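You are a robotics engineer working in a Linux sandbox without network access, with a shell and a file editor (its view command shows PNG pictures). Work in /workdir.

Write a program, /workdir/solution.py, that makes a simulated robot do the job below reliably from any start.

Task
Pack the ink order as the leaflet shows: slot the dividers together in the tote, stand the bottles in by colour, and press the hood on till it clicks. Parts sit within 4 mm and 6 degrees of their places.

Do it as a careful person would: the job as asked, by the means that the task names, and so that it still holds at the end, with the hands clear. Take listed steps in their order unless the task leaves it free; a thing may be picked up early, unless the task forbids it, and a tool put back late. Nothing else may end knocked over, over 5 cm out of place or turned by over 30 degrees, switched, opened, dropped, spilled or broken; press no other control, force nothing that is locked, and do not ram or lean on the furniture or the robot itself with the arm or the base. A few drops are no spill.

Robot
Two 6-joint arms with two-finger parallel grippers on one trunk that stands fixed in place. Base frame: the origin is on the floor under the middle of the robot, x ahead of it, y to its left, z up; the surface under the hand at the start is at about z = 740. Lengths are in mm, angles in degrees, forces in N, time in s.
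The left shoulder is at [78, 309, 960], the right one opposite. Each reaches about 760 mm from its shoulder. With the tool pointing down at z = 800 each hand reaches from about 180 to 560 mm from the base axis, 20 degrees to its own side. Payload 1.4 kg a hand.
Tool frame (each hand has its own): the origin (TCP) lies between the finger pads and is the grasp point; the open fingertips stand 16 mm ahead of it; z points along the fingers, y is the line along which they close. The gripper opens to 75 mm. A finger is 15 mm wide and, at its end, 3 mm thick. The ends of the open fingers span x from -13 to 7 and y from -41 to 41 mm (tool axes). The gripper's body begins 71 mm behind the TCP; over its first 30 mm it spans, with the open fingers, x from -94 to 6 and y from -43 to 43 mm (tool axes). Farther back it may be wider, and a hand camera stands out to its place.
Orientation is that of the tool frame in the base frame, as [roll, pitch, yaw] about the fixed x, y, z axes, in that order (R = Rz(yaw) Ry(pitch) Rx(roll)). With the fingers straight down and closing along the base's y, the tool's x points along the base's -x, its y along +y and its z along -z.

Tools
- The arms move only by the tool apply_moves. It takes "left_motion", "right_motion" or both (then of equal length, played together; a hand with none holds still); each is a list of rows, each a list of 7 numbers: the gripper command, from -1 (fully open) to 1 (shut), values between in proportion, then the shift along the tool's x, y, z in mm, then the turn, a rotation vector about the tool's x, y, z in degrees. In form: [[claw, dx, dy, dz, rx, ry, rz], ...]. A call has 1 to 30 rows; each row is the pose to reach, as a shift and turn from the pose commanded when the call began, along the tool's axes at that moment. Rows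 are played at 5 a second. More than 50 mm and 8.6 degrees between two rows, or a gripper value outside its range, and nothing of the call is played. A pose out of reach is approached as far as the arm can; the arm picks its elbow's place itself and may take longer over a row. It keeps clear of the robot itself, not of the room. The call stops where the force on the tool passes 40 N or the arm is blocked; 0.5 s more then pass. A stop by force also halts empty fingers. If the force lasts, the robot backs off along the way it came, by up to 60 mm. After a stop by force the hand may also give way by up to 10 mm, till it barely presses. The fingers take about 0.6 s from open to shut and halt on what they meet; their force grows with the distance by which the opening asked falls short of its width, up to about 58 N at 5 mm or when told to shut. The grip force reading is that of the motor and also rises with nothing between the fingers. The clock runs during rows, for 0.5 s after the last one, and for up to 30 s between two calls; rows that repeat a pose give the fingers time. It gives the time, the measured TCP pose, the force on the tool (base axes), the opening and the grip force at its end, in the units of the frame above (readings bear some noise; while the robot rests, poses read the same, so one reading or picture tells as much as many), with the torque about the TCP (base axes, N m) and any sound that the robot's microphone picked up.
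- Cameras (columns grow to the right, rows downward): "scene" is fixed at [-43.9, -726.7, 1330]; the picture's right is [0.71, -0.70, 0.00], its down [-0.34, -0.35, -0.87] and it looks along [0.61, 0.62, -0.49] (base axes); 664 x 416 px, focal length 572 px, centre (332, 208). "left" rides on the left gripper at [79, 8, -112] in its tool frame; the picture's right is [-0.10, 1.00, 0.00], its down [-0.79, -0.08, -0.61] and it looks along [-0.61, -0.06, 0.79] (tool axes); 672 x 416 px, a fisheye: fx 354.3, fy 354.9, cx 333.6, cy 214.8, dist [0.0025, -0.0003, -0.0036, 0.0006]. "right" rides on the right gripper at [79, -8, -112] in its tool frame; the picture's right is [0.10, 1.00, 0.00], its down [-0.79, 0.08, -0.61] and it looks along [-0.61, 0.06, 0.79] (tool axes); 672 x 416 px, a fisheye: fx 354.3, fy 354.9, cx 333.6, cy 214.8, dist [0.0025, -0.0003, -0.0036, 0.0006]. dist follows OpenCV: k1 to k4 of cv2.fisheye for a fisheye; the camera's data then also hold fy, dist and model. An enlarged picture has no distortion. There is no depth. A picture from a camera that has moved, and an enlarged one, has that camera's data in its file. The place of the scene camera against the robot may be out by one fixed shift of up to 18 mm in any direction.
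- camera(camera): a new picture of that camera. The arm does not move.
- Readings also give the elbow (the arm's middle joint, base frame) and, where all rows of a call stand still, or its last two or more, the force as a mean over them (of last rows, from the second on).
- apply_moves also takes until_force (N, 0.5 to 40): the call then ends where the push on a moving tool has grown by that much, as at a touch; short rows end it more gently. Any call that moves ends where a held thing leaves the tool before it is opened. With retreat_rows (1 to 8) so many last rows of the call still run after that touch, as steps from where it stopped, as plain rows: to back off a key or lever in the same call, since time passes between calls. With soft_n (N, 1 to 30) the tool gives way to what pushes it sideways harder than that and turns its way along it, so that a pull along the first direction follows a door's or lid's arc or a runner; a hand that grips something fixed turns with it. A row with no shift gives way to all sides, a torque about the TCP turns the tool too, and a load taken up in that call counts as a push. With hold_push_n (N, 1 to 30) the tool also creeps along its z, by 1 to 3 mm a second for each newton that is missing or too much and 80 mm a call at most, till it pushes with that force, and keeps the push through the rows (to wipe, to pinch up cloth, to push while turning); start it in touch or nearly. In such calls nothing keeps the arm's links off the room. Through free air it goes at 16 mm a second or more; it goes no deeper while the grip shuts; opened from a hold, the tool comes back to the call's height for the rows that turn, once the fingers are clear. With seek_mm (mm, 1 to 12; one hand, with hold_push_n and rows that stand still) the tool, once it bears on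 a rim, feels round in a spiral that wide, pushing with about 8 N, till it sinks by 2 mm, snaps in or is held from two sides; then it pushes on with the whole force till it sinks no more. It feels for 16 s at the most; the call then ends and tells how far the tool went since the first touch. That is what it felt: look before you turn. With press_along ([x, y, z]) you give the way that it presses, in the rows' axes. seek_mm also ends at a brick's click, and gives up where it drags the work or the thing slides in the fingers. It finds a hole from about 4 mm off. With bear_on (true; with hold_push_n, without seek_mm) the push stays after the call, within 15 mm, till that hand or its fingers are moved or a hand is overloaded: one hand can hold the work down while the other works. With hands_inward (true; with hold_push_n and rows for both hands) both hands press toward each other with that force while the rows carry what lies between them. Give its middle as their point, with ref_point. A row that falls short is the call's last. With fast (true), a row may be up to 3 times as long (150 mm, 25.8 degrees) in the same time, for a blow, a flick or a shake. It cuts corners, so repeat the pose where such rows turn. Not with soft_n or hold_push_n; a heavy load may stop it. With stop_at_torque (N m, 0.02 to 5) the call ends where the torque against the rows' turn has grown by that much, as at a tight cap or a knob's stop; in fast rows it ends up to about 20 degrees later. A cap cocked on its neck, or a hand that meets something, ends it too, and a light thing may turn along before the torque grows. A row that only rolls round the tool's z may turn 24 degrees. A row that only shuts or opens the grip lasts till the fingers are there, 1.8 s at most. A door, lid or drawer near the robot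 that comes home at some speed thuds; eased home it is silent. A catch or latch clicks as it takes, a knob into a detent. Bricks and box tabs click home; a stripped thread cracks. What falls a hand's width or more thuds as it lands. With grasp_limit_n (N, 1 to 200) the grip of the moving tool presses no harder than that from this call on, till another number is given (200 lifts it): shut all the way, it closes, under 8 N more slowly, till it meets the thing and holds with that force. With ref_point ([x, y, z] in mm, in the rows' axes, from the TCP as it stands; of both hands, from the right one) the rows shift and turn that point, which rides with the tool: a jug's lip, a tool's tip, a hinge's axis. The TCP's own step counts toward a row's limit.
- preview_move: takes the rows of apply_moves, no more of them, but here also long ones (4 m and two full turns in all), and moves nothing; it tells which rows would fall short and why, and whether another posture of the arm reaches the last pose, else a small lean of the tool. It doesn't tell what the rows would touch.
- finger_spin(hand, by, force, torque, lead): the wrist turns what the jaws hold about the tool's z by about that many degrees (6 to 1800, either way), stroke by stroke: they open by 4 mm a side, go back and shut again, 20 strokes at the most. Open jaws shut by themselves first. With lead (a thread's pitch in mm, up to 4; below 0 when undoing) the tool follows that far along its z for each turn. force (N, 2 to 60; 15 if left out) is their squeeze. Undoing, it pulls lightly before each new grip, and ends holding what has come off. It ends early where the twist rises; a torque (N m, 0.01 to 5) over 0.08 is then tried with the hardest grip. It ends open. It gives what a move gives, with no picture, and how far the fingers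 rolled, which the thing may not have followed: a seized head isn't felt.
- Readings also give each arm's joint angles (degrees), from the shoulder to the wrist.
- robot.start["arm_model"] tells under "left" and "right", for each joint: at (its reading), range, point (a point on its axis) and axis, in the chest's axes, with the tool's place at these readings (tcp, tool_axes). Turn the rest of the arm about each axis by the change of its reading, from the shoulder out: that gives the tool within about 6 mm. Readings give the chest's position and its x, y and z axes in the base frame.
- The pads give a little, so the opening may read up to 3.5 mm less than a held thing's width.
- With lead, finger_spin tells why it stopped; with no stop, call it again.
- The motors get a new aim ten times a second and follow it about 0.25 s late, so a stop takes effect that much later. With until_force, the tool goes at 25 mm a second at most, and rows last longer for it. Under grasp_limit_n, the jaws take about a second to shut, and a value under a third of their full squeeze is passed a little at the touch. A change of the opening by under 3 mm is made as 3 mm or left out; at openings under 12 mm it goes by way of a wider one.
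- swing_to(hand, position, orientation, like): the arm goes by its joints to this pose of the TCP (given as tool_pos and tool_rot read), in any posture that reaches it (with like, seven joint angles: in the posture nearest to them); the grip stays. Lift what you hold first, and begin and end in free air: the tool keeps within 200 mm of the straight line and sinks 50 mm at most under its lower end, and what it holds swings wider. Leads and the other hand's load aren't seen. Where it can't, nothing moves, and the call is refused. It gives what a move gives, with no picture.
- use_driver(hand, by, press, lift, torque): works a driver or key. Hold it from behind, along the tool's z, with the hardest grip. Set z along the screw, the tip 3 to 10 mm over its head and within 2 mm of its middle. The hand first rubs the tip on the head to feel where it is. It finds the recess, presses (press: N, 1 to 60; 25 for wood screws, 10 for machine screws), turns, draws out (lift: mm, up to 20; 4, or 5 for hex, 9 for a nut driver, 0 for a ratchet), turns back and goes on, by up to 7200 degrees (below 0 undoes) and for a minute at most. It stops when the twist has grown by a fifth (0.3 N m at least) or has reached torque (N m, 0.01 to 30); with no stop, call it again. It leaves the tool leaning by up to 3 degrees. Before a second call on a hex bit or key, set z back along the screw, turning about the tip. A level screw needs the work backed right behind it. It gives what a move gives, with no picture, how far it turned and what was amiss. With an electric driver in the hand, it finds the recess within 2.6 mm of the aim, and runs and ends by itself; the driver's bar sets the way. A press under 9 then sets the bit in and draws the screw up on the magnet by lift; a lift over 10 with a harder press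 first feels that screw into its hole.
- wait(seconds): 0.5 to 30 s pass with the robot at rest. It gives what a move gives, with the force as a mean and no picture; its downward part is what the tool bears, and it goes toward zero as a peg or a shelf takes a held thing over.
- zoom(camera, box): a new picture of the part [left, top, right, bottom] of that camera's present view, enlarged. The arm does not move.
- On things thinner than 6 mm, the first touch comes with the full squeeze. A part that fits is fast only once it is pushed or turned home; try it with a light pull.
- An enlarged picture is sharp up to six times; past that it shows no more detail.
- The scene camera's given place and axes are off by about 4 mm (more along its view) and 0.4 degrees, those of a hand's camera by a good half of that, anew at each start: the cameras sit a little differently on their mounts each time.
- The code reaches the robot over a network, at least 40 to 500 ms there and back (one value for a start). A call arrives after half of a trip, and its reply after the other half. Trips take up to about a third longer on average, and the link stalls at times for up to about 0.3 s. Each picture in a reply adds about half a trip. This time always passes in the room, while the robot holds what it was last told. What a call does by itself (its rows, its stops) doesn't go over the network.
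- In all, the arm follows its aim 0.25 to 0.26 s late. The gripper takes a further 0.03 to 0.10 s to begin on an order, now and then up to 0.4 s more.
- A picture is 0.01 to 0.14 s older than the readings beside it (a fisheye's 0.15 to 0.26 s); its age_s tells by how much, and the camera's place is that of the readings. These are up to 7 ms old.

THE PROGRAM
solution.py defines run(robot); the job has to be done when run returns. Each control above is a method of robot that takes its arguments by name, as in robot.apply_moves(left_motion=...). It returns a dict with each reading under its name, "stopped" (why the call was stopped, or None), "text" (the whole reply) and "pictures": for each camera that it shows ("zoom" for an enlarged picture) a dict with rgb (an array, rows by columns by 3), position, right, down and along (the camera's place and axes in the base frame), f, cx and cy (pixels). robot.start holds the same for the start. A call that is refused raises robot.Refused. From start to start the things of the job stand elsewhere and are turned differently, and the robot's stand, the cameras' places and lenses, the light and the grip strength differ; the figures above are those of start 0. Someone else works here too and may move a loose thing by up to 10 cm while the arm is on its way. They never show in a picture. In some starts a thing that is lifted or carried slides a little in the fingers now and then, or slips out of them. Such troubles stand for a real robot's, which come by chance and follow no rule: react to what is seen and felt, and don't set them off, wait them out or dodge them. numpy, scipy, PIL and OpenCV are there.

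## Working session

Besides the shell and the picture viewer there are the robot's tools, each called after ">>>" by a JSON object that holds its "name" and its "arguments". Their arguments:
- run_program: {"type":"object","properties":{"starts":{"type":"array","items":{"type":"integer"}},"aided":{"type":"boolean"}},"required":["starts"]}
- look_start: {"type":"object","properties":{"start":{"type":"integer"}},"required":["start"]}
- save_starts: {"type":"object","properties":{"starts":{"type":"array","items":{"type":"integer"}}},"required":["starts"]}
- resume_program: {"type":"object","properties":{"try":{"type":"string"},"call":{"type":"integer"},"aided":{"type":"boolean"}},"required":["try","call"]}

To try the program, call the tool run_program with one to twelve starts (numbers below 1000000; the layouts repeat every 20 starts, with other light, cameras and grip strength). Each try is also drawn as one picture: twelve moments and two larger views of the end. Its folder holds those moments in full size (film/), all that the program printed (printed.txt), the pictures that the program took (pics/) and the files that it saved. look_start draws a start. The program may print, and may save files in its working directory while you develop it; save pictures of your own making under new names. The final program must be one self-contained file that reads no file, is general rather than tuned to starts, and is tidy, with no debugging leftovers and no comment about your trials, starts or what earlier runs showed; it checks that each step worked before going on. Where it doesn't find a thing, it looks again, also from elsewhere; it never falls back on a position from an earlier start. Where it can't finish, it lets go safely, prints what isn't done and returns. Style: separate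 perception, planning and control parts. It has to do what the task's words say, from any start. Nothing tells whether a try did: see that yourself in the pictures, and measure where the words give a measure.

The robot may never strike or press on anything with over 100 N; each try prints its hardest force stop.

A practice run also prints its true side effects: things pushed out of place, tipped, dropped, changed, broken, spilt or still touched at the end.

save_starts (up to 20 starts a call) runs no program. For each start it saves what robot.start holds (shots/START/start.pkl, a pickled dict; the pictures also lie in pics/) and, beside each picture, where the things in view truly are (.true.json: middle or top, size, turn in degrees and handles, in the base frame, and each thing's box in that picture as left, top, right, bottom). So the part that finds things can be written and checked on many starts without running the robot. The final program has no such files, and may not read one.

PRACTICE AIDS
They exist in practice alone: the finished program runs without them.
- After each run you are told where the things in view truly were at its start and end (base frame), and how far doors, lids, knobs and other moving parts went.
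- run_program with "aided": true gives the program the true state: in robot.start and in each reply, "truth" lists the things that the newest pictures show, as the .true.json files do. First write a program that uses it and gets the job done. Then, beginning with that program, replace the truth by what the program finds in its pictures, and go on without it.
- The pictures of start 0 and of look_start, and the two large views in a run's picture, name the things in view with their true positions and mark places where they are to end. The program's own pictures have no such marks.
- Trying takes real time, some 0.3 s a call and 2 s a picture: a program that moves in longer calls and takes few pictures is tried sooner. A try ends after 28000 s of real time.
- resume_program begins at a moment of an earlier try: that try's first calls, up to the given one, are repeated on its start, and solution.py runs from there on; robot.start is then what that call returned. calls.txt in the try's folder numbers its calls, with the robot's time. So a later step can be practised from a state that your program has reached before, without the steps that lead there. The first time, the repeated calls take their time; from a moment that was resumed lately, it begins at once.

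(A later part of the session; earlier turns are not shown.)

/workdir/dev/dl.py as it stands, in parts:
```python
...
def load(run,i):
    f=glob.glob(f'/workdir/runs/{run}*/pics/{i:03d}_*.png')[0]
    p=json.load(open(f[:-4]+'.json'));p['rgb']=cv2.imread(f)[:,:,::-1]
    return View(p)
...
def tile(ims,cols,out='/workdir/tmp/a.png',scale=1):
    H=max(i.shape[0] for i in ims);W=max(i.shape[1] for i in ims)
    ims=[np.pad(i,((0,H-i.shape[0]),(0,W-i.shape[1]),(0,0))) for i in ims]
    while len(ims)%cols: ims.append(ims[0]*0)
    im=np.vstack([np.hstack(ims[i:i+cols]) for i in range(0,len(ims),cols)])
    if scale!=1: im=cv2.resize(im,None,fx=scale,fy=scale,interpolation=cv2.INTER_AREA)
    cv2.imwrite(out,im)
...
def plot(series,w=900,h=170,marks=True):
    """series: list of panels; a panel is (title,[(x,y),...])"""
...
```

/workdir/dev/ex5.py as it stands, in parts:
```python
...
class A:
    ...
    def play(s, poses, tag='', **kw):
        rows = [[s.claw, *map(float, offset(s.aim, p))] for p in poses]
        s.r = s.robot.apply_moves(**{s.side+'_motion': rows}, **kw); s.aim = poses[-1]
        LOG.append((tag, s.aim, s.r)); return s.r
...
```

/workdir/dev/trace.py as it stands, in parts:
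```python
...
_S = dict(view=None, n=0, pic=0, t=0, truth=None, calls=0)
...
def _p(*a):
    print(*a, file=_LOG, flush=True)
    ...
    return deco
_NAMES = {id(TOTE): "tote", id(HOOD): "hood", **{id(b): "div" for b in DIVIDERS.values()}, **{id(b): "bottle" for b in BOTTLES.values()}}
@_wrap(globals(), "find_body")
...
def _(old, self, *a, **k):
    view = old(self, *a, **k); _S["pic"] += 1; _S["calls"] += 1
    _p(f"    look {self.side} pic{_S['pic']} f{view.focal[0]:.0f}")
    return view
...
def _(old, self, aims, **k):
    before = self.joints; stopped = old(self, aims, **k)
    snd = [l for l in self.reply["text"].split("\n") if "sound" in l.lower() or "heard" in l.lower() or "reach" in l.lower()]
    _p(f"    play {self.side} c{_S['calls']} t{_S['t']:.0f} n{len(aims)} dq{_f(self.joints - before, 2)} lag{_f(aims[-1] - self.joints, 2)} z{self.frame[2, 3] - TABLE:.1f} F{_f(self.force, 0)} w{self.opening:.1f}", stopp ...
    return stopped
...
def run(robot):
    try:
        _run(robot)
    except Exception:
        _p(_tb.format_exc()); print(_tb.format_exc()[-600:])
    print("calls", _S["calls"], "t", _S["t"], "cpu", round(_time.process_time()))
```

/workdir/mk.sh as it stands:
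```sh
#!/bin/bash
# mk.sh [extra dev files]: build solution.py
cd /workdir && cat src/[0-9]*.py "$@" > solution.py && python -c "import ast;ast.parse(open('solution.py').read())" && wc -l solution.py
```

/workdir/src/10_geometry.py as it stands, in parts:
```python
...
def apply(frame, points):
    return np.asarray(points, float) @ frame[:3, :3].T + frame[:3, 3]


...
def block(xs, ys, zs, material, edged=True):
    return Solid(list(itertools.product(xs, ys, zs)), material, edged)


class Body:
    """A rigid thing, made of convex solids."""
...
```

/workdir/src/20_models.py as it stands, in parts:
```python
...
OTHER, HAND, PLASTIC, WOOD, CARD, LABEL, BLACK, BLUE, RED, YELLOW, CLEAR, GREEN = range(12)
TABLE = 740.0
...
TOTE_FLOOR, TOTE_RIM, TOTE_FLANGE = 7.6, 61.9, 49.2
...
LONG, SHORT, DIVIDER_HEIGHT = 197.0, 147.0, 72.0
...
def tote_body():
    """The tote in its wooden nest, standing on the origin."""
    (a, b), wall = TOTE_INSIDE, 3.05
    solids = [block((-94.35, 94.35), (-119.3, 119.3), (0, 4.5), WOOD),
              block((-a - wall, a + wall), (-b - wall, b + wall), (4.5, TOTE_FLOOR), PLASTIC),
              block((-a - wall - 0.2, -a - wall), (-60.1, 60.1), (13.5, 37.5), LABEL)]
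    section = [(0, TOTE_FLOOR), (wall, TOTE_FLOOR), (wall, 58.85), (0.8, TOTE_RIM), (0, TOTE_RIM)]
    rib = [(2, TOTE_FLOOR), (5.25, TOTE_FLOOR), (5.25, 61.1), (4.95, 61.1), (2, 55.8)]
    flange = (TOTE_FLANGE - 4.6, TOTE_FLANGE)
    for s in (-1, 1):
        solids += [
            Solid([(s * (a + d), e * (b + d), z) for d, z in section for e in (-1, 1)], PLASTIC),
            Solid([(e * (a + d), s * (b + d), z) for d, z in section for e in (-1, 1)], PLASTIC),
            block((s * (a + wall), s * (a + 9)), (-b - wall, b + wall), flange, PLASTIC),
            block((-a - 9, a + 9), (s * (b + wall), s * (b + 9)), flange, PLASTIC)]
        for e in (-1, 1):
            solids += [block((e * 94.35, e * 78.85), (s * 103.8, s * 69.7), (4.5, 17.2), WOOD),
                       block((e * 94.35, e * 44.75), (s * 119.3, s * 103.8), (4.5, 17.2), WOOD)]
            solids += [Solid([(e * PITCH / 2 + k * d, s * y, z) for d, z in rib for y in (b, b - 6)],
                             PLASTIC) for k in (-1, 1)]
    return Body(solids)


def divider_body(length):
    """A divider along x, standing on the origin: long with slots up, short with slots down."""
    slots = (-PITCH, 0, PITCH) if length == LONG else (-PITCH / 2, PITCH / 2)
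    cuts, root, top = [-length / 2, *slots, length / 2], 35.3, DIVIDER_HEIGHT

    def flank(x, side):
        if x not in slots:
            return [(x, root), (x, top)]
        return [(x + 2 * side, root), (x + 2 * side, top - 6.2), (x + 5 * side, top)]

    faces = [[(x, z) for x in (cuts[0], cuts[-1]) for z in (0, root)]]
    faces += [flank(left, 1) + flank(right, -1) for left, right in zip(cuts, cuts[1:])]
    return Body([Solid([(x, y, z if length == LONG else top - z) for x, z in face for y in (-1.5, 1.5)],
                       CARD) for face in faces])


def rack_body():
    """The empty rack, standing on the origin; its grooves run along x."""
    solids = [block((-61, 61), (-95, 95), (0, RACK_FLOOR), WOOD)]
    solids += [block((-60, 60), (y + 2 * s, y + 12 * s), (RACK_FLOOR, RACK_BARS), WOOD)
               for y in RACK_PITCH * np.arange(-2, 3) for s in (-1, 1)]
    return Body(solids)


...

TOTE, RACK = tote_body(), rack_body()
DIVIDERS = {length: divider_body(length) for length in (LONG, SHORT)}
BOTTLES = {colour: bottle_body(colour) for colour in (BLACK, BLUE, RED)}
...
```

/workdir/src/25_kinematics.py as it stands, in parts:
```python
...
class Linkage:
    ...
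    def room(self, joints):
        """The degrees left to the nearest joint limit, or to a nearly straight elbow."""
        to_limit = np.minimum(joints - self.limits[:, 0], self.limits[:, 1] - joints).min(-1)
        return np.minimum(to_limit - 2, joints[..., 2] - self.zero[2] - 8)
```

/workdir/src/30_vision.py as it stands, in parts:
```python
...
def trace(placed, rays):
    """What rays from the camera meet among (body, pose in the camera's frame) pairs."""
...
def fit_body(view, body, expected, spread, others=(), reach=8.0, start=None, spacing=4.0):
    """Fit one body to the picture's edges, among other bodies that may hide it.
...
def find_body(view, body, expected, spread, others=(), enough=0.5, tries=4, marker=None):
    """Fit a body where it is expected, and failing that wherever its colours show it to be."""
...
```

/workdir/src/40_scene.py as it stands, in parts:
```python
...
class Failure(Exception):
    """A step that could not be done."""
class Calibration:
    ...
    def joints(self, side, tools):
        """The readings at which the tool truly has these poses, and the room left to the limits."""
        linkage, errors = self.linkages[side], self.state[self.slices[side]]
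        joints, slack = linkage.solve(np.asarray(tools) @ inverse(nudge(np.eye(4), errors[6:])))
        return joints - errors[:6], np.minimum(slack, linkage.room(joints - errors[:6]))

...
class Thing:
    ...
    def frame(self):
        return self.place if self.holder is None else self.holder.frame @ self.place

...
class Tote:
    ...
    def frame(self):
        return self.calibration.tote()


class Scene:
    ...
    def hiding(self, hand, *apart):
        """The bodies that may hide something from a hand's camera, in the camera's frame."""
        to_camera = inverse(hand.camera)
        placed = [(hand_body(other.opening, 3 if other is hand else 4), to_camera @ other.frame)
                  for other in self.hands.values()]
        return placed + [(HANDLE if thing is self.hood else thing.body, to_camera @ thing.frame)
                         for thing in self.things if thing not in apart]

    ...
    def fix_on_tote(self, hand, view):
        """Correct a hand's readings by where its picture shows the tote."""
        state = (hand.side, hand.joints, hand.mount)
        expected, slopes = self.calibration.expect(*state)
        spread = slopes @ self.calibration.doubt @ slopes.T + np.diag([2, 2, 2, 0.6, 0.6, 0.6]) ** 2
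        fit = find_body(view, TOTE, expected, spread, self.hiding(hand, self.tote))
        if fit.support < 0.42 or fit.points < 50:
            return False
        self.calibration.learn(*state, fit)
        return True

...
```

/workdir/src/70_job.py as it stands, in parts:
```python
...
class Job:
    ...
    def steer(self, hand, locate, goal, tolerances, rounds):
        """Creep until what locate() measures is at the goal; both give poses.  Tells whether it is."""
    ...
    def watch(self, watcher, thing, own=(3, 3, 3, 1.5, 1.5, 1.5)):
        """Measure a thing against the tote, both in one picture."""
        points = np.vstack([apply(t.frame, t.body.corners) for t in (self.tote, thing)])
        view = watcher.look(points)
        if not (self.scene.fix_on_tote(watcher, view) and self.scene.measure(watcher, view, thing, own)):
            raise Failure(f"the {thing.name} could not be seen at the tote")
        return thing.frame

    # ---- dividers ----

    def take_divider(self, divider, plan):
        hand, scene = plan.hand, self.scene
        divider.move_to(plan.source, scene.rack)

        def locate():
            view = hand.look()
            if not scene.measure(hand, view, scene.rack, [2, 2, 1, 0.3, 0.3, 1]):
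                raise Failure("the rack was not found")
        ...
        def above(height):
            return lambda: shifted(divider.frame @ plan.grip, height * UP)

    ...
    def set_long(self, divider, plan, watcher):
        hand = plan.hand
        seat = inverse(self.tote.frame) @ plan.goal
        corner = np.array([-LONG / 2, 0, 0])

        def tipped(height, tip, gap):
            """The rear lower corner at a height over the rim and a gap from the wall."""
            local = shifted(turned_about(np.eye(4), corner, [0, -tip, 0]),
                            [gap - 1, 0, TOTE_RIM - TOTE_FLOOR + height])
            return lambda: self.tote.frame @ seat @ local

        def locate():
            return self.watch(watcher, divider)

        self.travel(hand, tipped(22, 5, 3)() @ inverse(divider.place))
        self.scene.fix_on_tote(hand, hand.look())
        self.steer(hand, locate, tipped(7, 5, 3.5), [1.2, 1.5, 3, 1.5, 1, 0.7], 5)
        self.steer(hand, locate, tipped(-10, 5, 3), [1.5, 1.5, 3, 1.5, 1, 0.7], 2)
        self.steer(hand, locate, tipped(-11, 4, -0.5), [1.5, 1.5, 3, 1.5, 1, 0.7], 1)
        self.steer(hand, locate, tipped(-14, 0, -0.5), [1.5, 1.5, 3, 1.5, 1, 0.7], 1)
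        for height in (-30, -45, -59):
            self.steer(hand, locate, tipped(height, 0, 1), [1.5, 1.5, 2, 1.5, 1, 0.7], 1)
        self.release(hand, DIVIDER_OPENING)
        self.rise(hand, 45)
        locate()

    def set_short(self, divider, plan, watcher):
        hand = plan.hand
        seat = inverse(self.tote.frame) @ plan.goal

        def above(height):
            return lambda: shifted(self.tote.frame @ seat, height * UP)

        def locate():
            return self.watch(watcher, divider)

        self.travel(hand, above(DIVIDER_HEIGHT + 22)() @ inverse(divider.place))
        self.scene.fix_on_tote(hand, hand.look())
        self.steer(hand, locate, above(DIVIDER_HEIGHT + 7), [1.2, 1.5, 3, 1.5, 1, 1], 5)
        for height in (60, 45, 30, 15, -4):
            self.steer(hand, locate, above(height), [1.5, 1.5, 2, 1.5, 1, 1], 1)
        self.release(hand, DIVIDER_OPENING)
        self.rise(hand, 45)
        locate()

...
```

View /workdir/tmp/a.png

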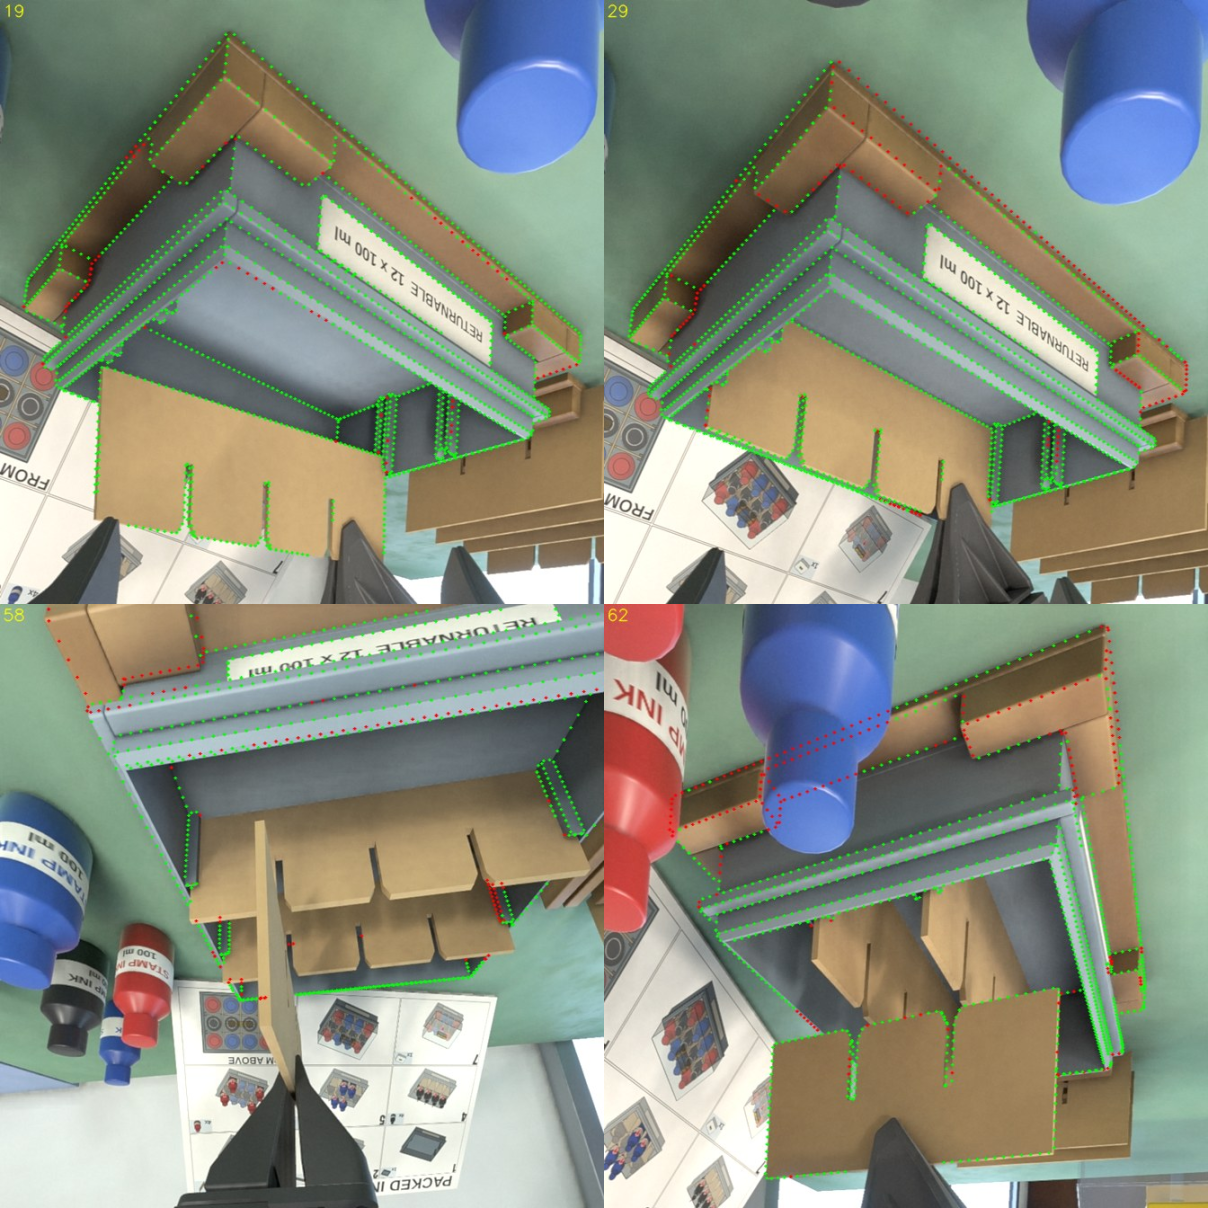

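```bash
cd /workdir && python - <<'E'
def sub(p,*pairs):
    s=open(p).read()
    for a,b in pairs:
        assert a in s,(p,a)
        s=s.replace(a,b)
    open(p,'w').write(s)
sub('src/20_models.py',
('''    """The tote in its wooden nest, standing on the origin."""''','''    """The tote, over the origin on the table."""'''),
('''    solids = [block((-94.35, 94.35), (-119.3, 119.3), (0, 4.5), WOOD),
              block((-a - wall''','''    solids = [block((-a - wall'''),
('''            solids += [block((e * 94.35, e * 78.85), (s * 103.8, s * 69.7), (4.5, 17.2), WOOD),
                       block((e * 94.35, e * 44.75), (s * 119.3, s * 103.8), (4.5, 17.2), WOOD)]
''',''),
('''def divider_body(length):''','''def nest_body():
    """The wooden nest, in which the tote has about a millimetre of play."""
    solids = [block((-94.35, 94.35), (-119.3, 119.3), (0, 4.5), WOOD)]
    for e, s in itertools.product((-1, 1), repeat=2):
        solids += [block((e * 94.35, e * 78.85), (s * 103.8, s * 69.7), (4.5, 17.2), WOOD),
                   block((e * 94.35, e * 44.75), (s * 119.3, s * 103.8), (4.5, 17.2), WOOD)]
    return Body(solids)


def divider_body(length):'''),
('''TOTE, RACK = tote_body(), rack_body()
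''','''TOTE, NEST, RACK = tote_body(), nest_body(), rack_body()
NESTED_TOTE = Body(TOTE.solids + NEST.solids)
'''))
sub('src/40_scene.py',
('''        fit = find_body(view, TOTE, expected, spread, self.hiding(hand, self.tote))
''','''        others = self.hiding(hand, self.tote)
        fit = find_body(view, NESTED_TOTE, expected, spread, others)
        fit = fit_body(view, TOTE, expected, spread, others + [(NEST, fit.frame)], 3.0, fit.frame)
'''))
sub('src/25_kinematics.py',
('''        return np.minimum(to_limit - 2, joints[..., 2] - self.zero[2] - 8)''','''        return np.minimum(2 * (to_limit - 1.5), joints[..., 2] - self.zero[2] - 19)'''))
sub('src/70_job.py',
('''        self.steer(hand, locate, tipped(7, 5, 3.5), [1.2, 1.5, 3, 1.5, 1, 0.7], 5)
        self.steer(hand, locate, tipped(-10, 5, 3), [1.5, 1.5, 3, 1.5, 1, 0.7], 2)
        self.steer(hand, locate, tipped(-11, 4, -0.5), [1.5, 1.5, 3, 1.5, 1, 0.7], 1)
        self.steer(hand, locate, tipped(-14, 0, -0.5), [1.5, 1.5, 3, 1.5, 1, 0.7], 1)
        for height in (-30, -45, -59):
            self.steer(hand, locate, tipped(height, 0, 1), [1.5, 1.5, 2, 1.5, 1, 0.7], 1)
''','''        loose = [1.5, 1.5, 3, 2, 1.5, 0.8]
        for _ in range(5):
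            self.steer(hand, locate, tipped(7, 5, 3.5), loose, 4)
            self.steer(hand, locate, tipped(-10, 5, 3), loose, 1)
            if self.heights(divider, [corner]).max() > TOTE_RIM - 4:
                continue
            self.steer(hand, locate, tipped(-11, 4, -0.5), loose, 1)
            self.steer(hand, locate, tipped(-14, 0, -0.5), loose, 1)
            if self.heights(divider, [corner, -corner]).max() < TOTE_RIM - 6:
                break
        else:
            raise Failure("the long divider did not go into its guides")
        for height in (-30, -45, -59):
            self.steer(hand, locate, tipped(height, 0, 1), loose, 1)
'''),
('''        self.steer(hand, locate, above(DIVIDER_HEIGHT + 7), [1.2, 1.5, 3, 1.5, 1, 1], 5)
        for height in (60, 45, 30, 15, -4):
            self.steer(hand, locate, above(height), [1.5, 1.5, 2, 1.5, 1, 1], 1)
''','''        loose = [1.5, 1.5, 3, 2, 2, 2]
        for _ in range(5):
            self.steer(hand, locate, above(DIVIDER_HEIGHT + 6), loose, 4)
            self.steer(hand, locate, above(DIVIDER_HEIGHT - 9), loose, 1)
            if self.heights(divider, [[-25, 0, 0], [25, 0, 0]]).max() < TOTE_FLOOR + DIVIDER_HEIGHT - 4:
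                break
        else:
            raise Failure("the short divider did not go into its slots")
        for height in (48, 32, 15, -4):
            self.steer(hand, locate, above(height), [1.5, 1.5, 3, 1.5, 1, 1.5], 1)
'''),
('''    # ---- dividers ----
''','''    @staticmethod
    def heights(thing, points):
        return apply(thing.frame, points)[:, 2] - TABLE

    # ---- dividers ----
'''))
sub('dev/trace.py',
('_NAMES = {id(TOTE): "tote",','_EV = []\n_NAMES = {id(NESTED_TOTE): "tote",'),
('''    _p(f"    look {self.side}''','''    _EV.append(("look", self.side, _S["t"], self.joints))
    _p(f"    look {self.side}'''),
('''    snd = [''','''    _EV.append(("play", self.side, _S["t"], before, np.array(aims), self.joints, self.reply[self.side + "_joint angles"], self.force, stopped, self.load and self.load.name))
    snd = ['''),
('''z{self.frame[2, 3] - TABLE:.1f} F''','''b{self.joints[2] - self.linkage.zero[2]:.0f} z{self.frame[2, 3] - TABLE:.1f} F'''),
('''    print("calls"''','''    _pk.dump(_EV, open("ev.pkl", "wb"))
    print("calls"'''))
E
cat > dev/sub.py <<'E'
def sub(p,*pairs):
    p='/workdir/'+p;s=open(p).read()
    for a,b in pairs:
        assert a in s,(p,a)
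        assert s.count(a)==1,('multiple',p,a)
        s=s.replace(a,b)
    open(p,'w').write(s)
E
./mk.sh dev/trace.py
```

```text
1439 solution.py
```

>>> {"name": "run_program", "arguments": {"starts": [1,2,5,14]}}

```text
start 1: the program ran to its end; ended at 160 s after 123 calls; force stops 0; side effects: none; picture: runs/012_start1/film.png
truly, at the start (base frame, mm): short divider middle [526.0, 156.0, 782.0], turned 7.0 degrees; short divider middle [522.0, 194.0, 782.0], turned 7.0 degrees; short divider middle [517.0, 232.0, 782.0], turned 7.0 degrees; long divider middle [512.0, 269.0, 782.0], turned 7.0 degrees; long divider middle [507.0, 307.0, 782.0], turned 7.0 degrees; red ink bottle middle [511.0, -264.0, 791.0], turned -87.0 degrees; blue ink bottle middle [328.0, -131.0, 791.0], turned -31.0 degrees; blue ink bottle middle [435.0, -421.0, 791.0], turned -42.0 degrees; red ink bottle middle [613.0, -183.0, 791.0], turned -4.0 degrees; black ink bottle middle [421.0, -195.0, 791.0], turned -31.0 degrees; black ink bottle middle [515.0, -343.0, 791.0], turned 25.0 degrees; black ink bottle middle [380.0, -303.0, 791.0], turned 77.0 degrees; black ink bottle middle [594.0, -266.0, 791.0], turned 82.0 degrees; red ink bottle middle [512.0, -438.0, 791.0], turned 112.0 degrees; blue ink bottle middle [666.0, -398.0, 791.0], turned 96.0 degrees; blue ink bottle middle [521.0, -197.0, 791.0], turned 145.0 degrees
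truly, at the end (base frame, mm): short divider middle [536.0, -60.0, 784.0], turned 1.0 degrees; short divider middle [518.0, 205.0, 782.0], turned 6.0 degrees; short divider middle [514.0, 243.0, 782.0], turned 6.0 degrees; long divider middle [561.0, -10.0, 784.0], turned -90.0 degrees; long divider middle [510.0, -10.0, 784.0], turned -90.0 degrees; red ink bottle middle [511.0, -264.0, 791.0], turned -87.0 degrees; blue ink bottle middle [328.0, -131.0, 791.0], turned -31.0 degrees; blue ink bottle middle [435.0, -421.0, 791.0], turned -42.0 degrees; red ink bottle middle [613.0, -183.0, 791.0], turned -4.0 degrees; black ink bottle middle [421.0, -195.0, 791.0], turned -31.0 degrees; black ink bottle middle [515.0, -343.0, 791.0], turned 25.0 degrees; black ink bottle middle [380.0, -303.0, 791.0], turned 77.0 degrees; black ink bottle middle [594.0, -266.0, 791.0], turned 82.0 degrees; red ink bottle middle [512.0, -438.0, 791.0], turned 112.0 degrees; blue ink bottle middle [666.0, -398.0, 791.0], turned 96.0 degrees; blue ink bottle middle [521.0, -197.0, 791.0], turned 145.0 degrees
Not finished: the short divider could not be seen at the tote
calls 125 t 159.4 cpu 22

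start 2: the program ran to its end; ended at 120 s after 77 calls; force stops 0; side effects: ink long0 is still touched; picture: runs/012_start2/film.png
truly, at the start (base frame, mm): short divider middle [525.0, 161.0, 782.0], turned -2.0 degrees; short divider middle [526.0, 199.0, 782.0], turned -2.0 degrees; short divider middle [527.0, 237.0, 782.0], turned -2.0 degrees; long divider middle [528.0, 275.0, 782.0], turned -2.0 degrees; long divider middle [529.0, 313.0, 782.0], turned -2.0 degrees; red ink bottle middle [515.0, -264.0, 791.0], turned -90.0 degrees; blue ink bottle middle [335.0, -121.0, 791.0], turned -94.0 degrees; blue ink bottle middle [341.0, -345.0, 791.0], turned -48.0 degrees; red ink bottle middle [594.0, -191.0, 791.0], turned -17.0 degrees; black ink bottle middle [344.0, -187.0, 791.0], turned -13.0 degrees; black ink bottle middle [385.0, -263.0, 791.0], turned 24.0 degrees; black ink bottle middle [420.0, -379.0, 791.0], turned 40.0 degrees; black ink bottle middle [598.0, -260.0, 791.0], turned 83.0 degrees; red ink bottle middle [495.0, -414.0, 791.0], turned 110.0 degrees; blue ink bottle middle [691.0, -286.0, 791.0], turned 92.0 degrees; blue ink bottle middle [508.0, -200.0, 791.0], turned 111.0 degrees
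truly, at the end (base frame, mm): short divider middle [525.0, 160.0, 782.0], turned -1.0 degrees; short divider middle [526.0, 198.0, 782.0], turned -1.0 degrees; short divider middle [527.0, 236.0, 782.0], turned -1.0 degrees; long divider middle [565.0, -11.0, 845.0], turned -90.0 degrees; long divider middle [529.0, 312.0, 782.0], turned -1.0 degrees; red ink bottle middle [515.0, -264.0, 791.0], turned -90.0 degrees; blue ink bottle middle [335.0, -121.0, 791.0], turned -94.0 degrees; blue ink bottle middle [341.0, -345.0, 791.0], turned -48.0 degrees; red ink bottle middle [594.0, -191.0, 791.0], turned -17.0 degrees; black ink bottle middle [344.0, -187.0, 791.0], turned -13.0 degrees; black ink bottle middle [385.0, -263.0, 791.0], turned 24.0 degrees; black ink bottle middle [420.0, -379.0, 791.0], turned 40.0 degrees; black ink bottle middle [598.0, -260.0, 791.0], turned 83.0 degrees; red ink bottle middle [495.0, -414.0, 791.0], turned 110.0 degrees; blue ink bottle middle [691.0, -286.0, 791.0], turned 92.0 degrees; blue ink bottle middle [508.0, -200.0, 791.0], turned 111.0 degrees
Not finished: the long divider did not go into its guides
calls 79 t 118.9 cpu 16

start 5: the program ran to its end; ended at 284 s after 231 calls; force stops 0; side effects: none; picture: runs/012_start5/film.png
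truly, at the start (base frame, mm): short divider middle [538.0, 155.0, 782.0], turned -7.0 degrees; short divider middle [543.0, 193.0, 782.0], turned -7.0 degrees; short divider middle [548.0, 231.0, 782.0], turned -7.0 degrees; long divider middle [552.0, 269.0, 782.0], turned -7.0 degrees; long divider middle [557.0, 306.0, 782.0], turned -7.0 degrees; red ink bottle middle [508.0, -263.0, 791.0], turned -95.0 degrees; blue ink bottle middle [378.0, -137.0, 791.0], turned -62.0 degrees; blue ink bottle middle [356.0, -277.0, 791.0], turned -55.0 degrees; red ink bottle middle [607.0, -180.0, 791.0], turned -1.0 degrees; black ink bottle middle [439.0, -248.0, 791.0], turned -13.0 degrees; black ink bottle middle [515.0, -338.0, 791.0], turned 25.0 degrees; black ink bottle middle [435.0, -328.0, 791.0], turned 45.0 degrees; black ink bottle middle [579.0, -262.0, 791.0], turned 78.0 degrees; red ink bottle middle [466.0, -416.0, 791.0], turned 92.0 degrees; blue ink bottle middle [559.0, -452.0, 791.0], turned 129.0 degrees; blue ink bottle middle [536.0, -191.0, 791.0], turned 145.0 degrees
truly, at the end (base frame, mm): short divider middle [536.0, -59.0, 784.0], turned 0.0 degrees; short divider middle [536.0, -9.0, 784.0], turned 0.0 degrees; short divider middle [536.0, 41.0, 784.0], turned 0.0 degrees; long divider middle [561.0, -9.0, 784.0], turned -90.0 degrees; long divider middle [511.0, -9.0, 784.0], turned -90.0 degrees; red ink bottle middle [508.0, -263.0, 791.0], turned -95.0 degrees; blue ink bottle middle [378.0, -137.0, 791.0], turned -62.0 degrees; blue ink bottle middle [356.0, -277.0, 791.0], turned -55.0 degrees; red ink bottle middle [607.0, -180.0, 791.0], turned -1.0 degrees; black ink bottle middle [439.0, -248.0, 791.0], turned -13.0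 degrees; black ink bottle middle [515.0, -338.0, 791.0], turned 25.0 degrees; black ink bottle middle [435.0, -328.0, 791.0], turned 45.0 degrees; black ink bottle middle [579.0, -262.0, 791.0], turned 78.0 degrees; red ink bottle middle [466.0, -416.0, 791.0], turned 92.0 degrees; blue ink bottle middle [559.0, -452.0, 791.0], turned 129.0 degrees; blue ink bottle middle [536.0, -191.0, 791.0], turned 145.0 degrees
calls 233 t 283.9 cpu 42

start 14: the program ran to its end; ended at 222 s after 196 calls; force stops 0; side effects: ink cross2 is still touched; picture: runs/012_start14/film.png
truly, at the start (base frame, mm): short divider middle [469.0, 214.0, 782.0], turned 4.0 degrees; short divider middle [466.0, 252.0, 782.0], turned 4.0 degrees; short divider middle [463.0, 290.0, 782.0], turned 4.0 degrees; long divider middle [461.0, 328.0, 782.0], turned 4.0 degrees; long divider middle [458.0, 366.0, 782.0], turned 4.0 degrees; red ink bottle middle [500.0, -212.0, 791.0], turned -92.0 degrees; blue ink bottle middle [382.0, -143.0, 791.0], turned -44.0 degrees; blue ink bottle middle [346.0, -314.0, 791.0], turned -11.0 degrees; red ink bottle middle [589.0, -140.0, 791.0], turned -24.0 degrees; black ink bottle middle [370.0, -219.0, 791.0], turned 7.0 degrees; black ink bottle middle [519.0, -282.0, 791.0], turned 23.0 degrees; black ink bottle middle [424.0, -305.0, 791.0], turned 45.0 degrees; black ink bottle middle [590.0, -214.0, 791.0], turned 71.0 degrees; red ink bottle middle [522.0, -381.0, 791.0], turned 95.0 degrees; blue ink bottle middle [706.0, -340.0, 791.0], turned 130.0 degrees; blue ink bottle middle [477.0, -136.0, 791.0], turned 148.0 degrees
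truly, at the end (base frame, mm): short divider middle [536.0, -11.0, 784.0], turned 1.0 degrees; short divider middle [535.0, 39.0, 784.0], turned 1.0 degrees; short divider middle [539.0, 90.0, 824.0], turned 1.0 degrees; long divider middle [561.0, 40.0, 784.0], turned -90.0 degrees; long divider middle [511.0, 39.0, 784.0], turned -90.0 degrees; red ink bottle middle [500.0, -212.0, 791.0], turned -92.0 degrees; blue ink bottle middle [382.0, -143.0, 791.0], turned -44.0 degrees; blue ink bottle middle [346.0, -314.0, 791.0], turned -11.0 degrees; red ink bottle middle [589.0, -140.0, 791.0], turned -24.0 degrees; black ink bottle middle [370.0, -219.0, 791.0], turned 7.0 degrees; black ink bottle middle [519.0, -282.0, 791.0], turned 23.0 degrees; black ink bottle middle [424.0, -305.0, 791.0], turned 45.0 degrees; black ink bottle middle [590.0, -214.0, 791.0], turned 71.0 degrees; red ink bottle middle [522.0, -381.0, 791.0], turned 95.0 degrees; blue ink bottle middle [706.0, -340.0, 791.0], turned 130.0 degrees; blue ink bottle middle [477.0, -136.0, 791.0], turned 148.0 degrees
Not finished: the short divider could not be seen at the tote
calls 198 t 222.3 cpu 33
```

```bash
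cd /workdir && tail -4 runs/012_start1/log.txt | cut -c1-150; tail -4 runs/012_start14/log.txt | cut -c1-150; grep plan runs/012*/log.txt; awk '/set_long/{f=1} f' runs/012_start2/log.txt | grep -v -e look -e "fit " | cut -c1-150 | head -36
```

```text
    play left c124 t159 n6 dq[-0.06 -0.21 -6.75 6.99 -1.02 -0.29] lag[0.19 0.53 -3.02 3.26 1.13 -0.15] b33 z147.4 F[-2 1 0] w17.9 
    look right pic66 f960
      fit tote s0.56 n895 d[0.2 -0.7 0.1 -0.2 -0.0 -0.0] 0.1s
      fit div s0.19 n147 d[-1.9 -7.0 -11.4 2.5 -0.3 1.7] 0.3s
   creep wish[4.6 -1.1 -31.5 -0.9 -5.0 0.2] got[11.6 -1.1 -9.6 -0.3 -6.6 0.9] 
    look right pic107 f921
      fit tote s0.57 n897 d[0.3 1.2 -0.8 0.1 0.0 -0.0] 0.1s
      fit div s0.15 n60 d[-4.5 0.1 -2.4 0.5 1.6 -0.4] 0.4s
runs/012_start1/log.txt: plan long divider left g-70 lean38 cost40 0.3s
runs/012_start1/log.txt: plan long divider left g-25 lean23 cost4 0.0s
runs/012_start1/log.txt: plan short divider left g-3 lean40 cost48 0.1s
runs/012_start14/log.txt: plan long divider left g-12 lean38 cost18 0.2s
runs/012_start14/log.txt: plan long divider left g-25 lean20 cost2 0.0s
runs/012_start14/log.txt: plan short divider left g-3 lean35 cost37 0.1s
runs/012_start14/log.txt: plan short divider left g-3 lean35 cost37 0.1s
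runs/012_start14/log.txt: plan short divider left g-3 lean35 cost35 0.1s
runs/012_start2/log.txt: plan long divider left g12 lean53 cost82 0.3s
runs/012_start5/log.txt: plan long divider left g-70 lean38 cost45 0.3s
runs/012_start5/log.txt: plan long divider left g-25 lean23 cost5 0.0s
runs/012_start5/log.txt: plan short divider left g-3 lean38 cost42 0.1s
runs/012_start5/log.txt: plan short divider left g-3 lean35 cost37 0.1s
runs/012_start5/log.txt: plan short divider left g-3 lean35 cost35 0.1s
== set_long long divider call 21 t 46
    play left c22 t53 n29 dq[18.93 38.03 -85.98 72.13 -53.35 -55.15] lag[-0.00 0.61 0.51 -0.37 -0.55 -0.48] b20 z158.2 F[-2 1 -0] w2.1 
    play left c25 t57 n4 dq[-1.60 1.79 1.16 -3.93 -1.08 -0.81] lag[-0.15 1.18 -0.74 0.10 -0.46 -0.46] b22 z140.2 F[-0 -0 1] w2.1 
   creep wish[-4.5 12.0 -16.9 2.7 -1.7 0.2] got[-9.3 16.4 -16.4 1.3 -1.3 0.5] 
    play left c27 t59 n2 dq[0.02 0.05 0.94 -0.61 -0.75 0.49] lag[-0.04 0.72 -1.48 0.39 -0.70 0.40] b23 z136.4 F[2 -0 -0] w2.1 
   creep wish[3.1 -2.5 0.4 1.4 -0.6 0.0] got[1.4 -3.8 -3.8 -1.0 -0.5 -0.0] 
    play left c29 t61 n3 dq[0.04 -0.31 -0.19 0.19 -0.19 -0.14] lag[-0.00 -1.30 0.00 -0.87 -0.82 0.32] b23 z140.6 F[1 0 -1] w2.1 
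   creep wish[2.1 0.7 4.8 2.2 -0.1 -0.0] got[1.4 0.3 4.1 0.3 -0.3 -0.2] 
    play left c31 t64 n3 dq[0.04 -1.32 1.77 -2.06 0.05 0.31] lag[0.01 -0.79 -0.31 -0.19 -0.67 0.37] b24 z146.2 F[5 -1 0] w2.1 
   creep wish[1.0 0.9 1.1 2.0 0.1 0.2] got[2.3 3.5 5.4 1.3 -0.5 0.0] 
  steer False left[-1.0 -3.2 -3.7 0.9 0.7 0.2]
    play left c34 t67 n6 dq[0.02 -0.50 3.78 -3.52 -0.02 0.25] lag[0.03 0.15 0.31 -0.32 -0.53 -0.11] b28 z134.2 F[3 0 2] w2.1 
   creep wish[-3.2 -2.9 -20.6 0.9 0.7 0.2] got[-1.0 -0.7 -12.0 0.0 -0.1 0.1] 
  steer False left[-1.8 -2.7 -9.6 0.7 0.6 0.1]
    play left c37 t71 n3 dq[0.05 -0.48 0.83 0.16 -0.50 -0.09] lag[0.02 -0.90 0.84 -0.21 -0.45 0.13] b29 z134.8 F[2 -0 -0] w2.1 
   creep wish[0.4 -3.0 7.3 0.7 0.5 0.1] got[0.7 -4.3 0.5 -0.6 -0.2 -0.3] 
    play left c39 t73 n3 dq[0.03 -0.57 0.78 -0.02 0.38 0.20] lag[0.04 -1.34 0.43 -0.13 0.28 0.11] b30 z135.3 F[3 -1 -0] w2.1 
   creep wish[0.4 0.8 7.1 1.2 0.7 0.2] got[-1.4 -1.7 0.6 -0.2 0.4 0.3] 
    play left c41 t75 n2 dq[0.07 -1.26 1.16 -1.51 0.05 0.09] lag[-0.00 -0.75 -1.03 0.63 0.02 -0.20] b31 z142.9 F[4 -1 0] w2.1 
   creep wish[2.0 2.4 6.6 1.5 0.4 -0.0] got[2.7 3.5 7.4 1.4 -0.5 -0.1] 
  steer True left[-0.4 -1.3 -0.8 0.1 0.9 0.1]
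    play left c44 t79 n5 dq[0.02 -0.03 3.00 -3.05 0.16 0.02] lag[0.03 -0.29 -0.20 -0.00 0.30 -0.28] b34 z129.9 F[2 -1 0] w2.1 
   creep wish[-2.6 -1.3 -17.7 0.1 0.9 0.1] got[-1.9 -0.7 -13.0 0.1 0.1 0.1] 
  steer False left[-0.4 -1.0 -5.1 -0.2 0.8 -0.1]
    play left c47 t82 n3 dq[0.02 0.07 0.30 0.07 0.44 -0.79] lag[0.05 -0.15 0.66 -0.42 0.62 -0.81] b34 z126.7 F[1 -1 -0] w2.1 
   creep wish[-4.0 -1.0 -7.5 -0.2 1.8 -0.1] got[-2.0 0.3 -3.0 0.4 0.5 -0.2] 
  steer False left[-2.3 -0.9 -4.9 -0.6 1.4 -0.1]
    play left c50 t86 n7 dq[1.40 -0.71 1.87 -1.05 2.99 -1.39] lag[0.81 0.69 -0.10 0.90 2.71 -0.70] b36 z119.5 F[-1 2 3] w2.1 
   creep wish[-3.1 -0.9 -14.8 -0.6 5.4 -0.1] got[2.5 -1.6 -7.4 1.9 2.5 -0.8] 
  steer False left[-4.5 0.4 -8.4 -2.5 3.1 0.7]
    play left c53 t90 n4 dq[-0.57 -0.14 -0.08 0.39 -0.15 1.19] lag[-0.33 -1.08 0.20 0.78 -0.11 1.07] b36 z121.0 F[2 -0 -1] w2.1 
   creep wish[0.6 1.8 20.8 -2.5 -1.9 0.9] got[-4.8 -0.2 1.8 -1.1 -0.1 1.2] 
    play left c55 t92 n4 dq[-0.74 -1.59 0.15 0.31 -1.47 2.11] lag[-0.27 -1.23 -0.25 0.40 -0.77 0.54] b36 z137.5 F[1 -0 -1] w2.1 
   creep wish[2.8 1.8 20.6 -1.5 -2.0 0.4] got[-0.6 -0.3 16.7 -1.1 -1.6 1.2] 
    play left c57 t94 n2 dq[0.01 -0.04 -0.63 -0.18 -0.97 -0.77] lag[-0.15 -1.39 0.14 -0.88 -0.56 -0.03] b35 z143.5 F[-3 1 -0] w2.1 
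   creep wish[3.5 2.2 3.9 -0.3 -0.4 -0.8] got[4.5 2.9 5.5 1.1 -1.1 -1.0] 
```

```bash
cd /workdir && cat > tmp/fr.py <<'E'
import sys;sys.path.insert(0,'dev')
from dl import *
rows=[]
for d in sys.argv[1:]:
  for f in glob.glob(f'runs/{d}*/ev.pkl'):
    ev=[e for e in pickle.load(open(f,'rb')) if e[1]=='left'];prev=None
    for i,e in enumerate(ev):
        if e[0]!='play': continue
        after=e[5]
        if i+1<len(ev) and ev[i+1][0]=='look': after=ev[i+1][3]
        if prev is not None and e[3] is not None: rows.append((prev,e[3],e[4][-1],after,e[5],len(e[4]),e[7]))
        prev=e[4][-1]
A0,Q0,A1,Q1,Q1e,N,F=map(np.array,zip(*rows))
print(len(A0),'late creep',np.abs(Q1-Q1e).mean(0))
P=[]
for j in range(6):
    pre=A1[:,j]-Q0[:,j];lag=A1[:,j]-Q1[:,j];k=(np.abs(pre)<5)&(np.abs(lag)<2.5);k2=np.abs(A1[:,j]-A0[:,j])>.02
    P.append((f'J{j+1} dq vs aim-q0',[(pre[k&k2],(Q1-Q0)[k&k2,j],0),(pre[k&~k2],(Q1-Q0)[k&~k2,j],0),([-4,4],[-4,4])]))
ims=[plot([p],w=440,h=400) for p in P];tile(ims,3)
E
python tmp/fr.py 012
```

```text
257 late creep [0.01 0.02 0.03 0.03 0.01 0.02]
```

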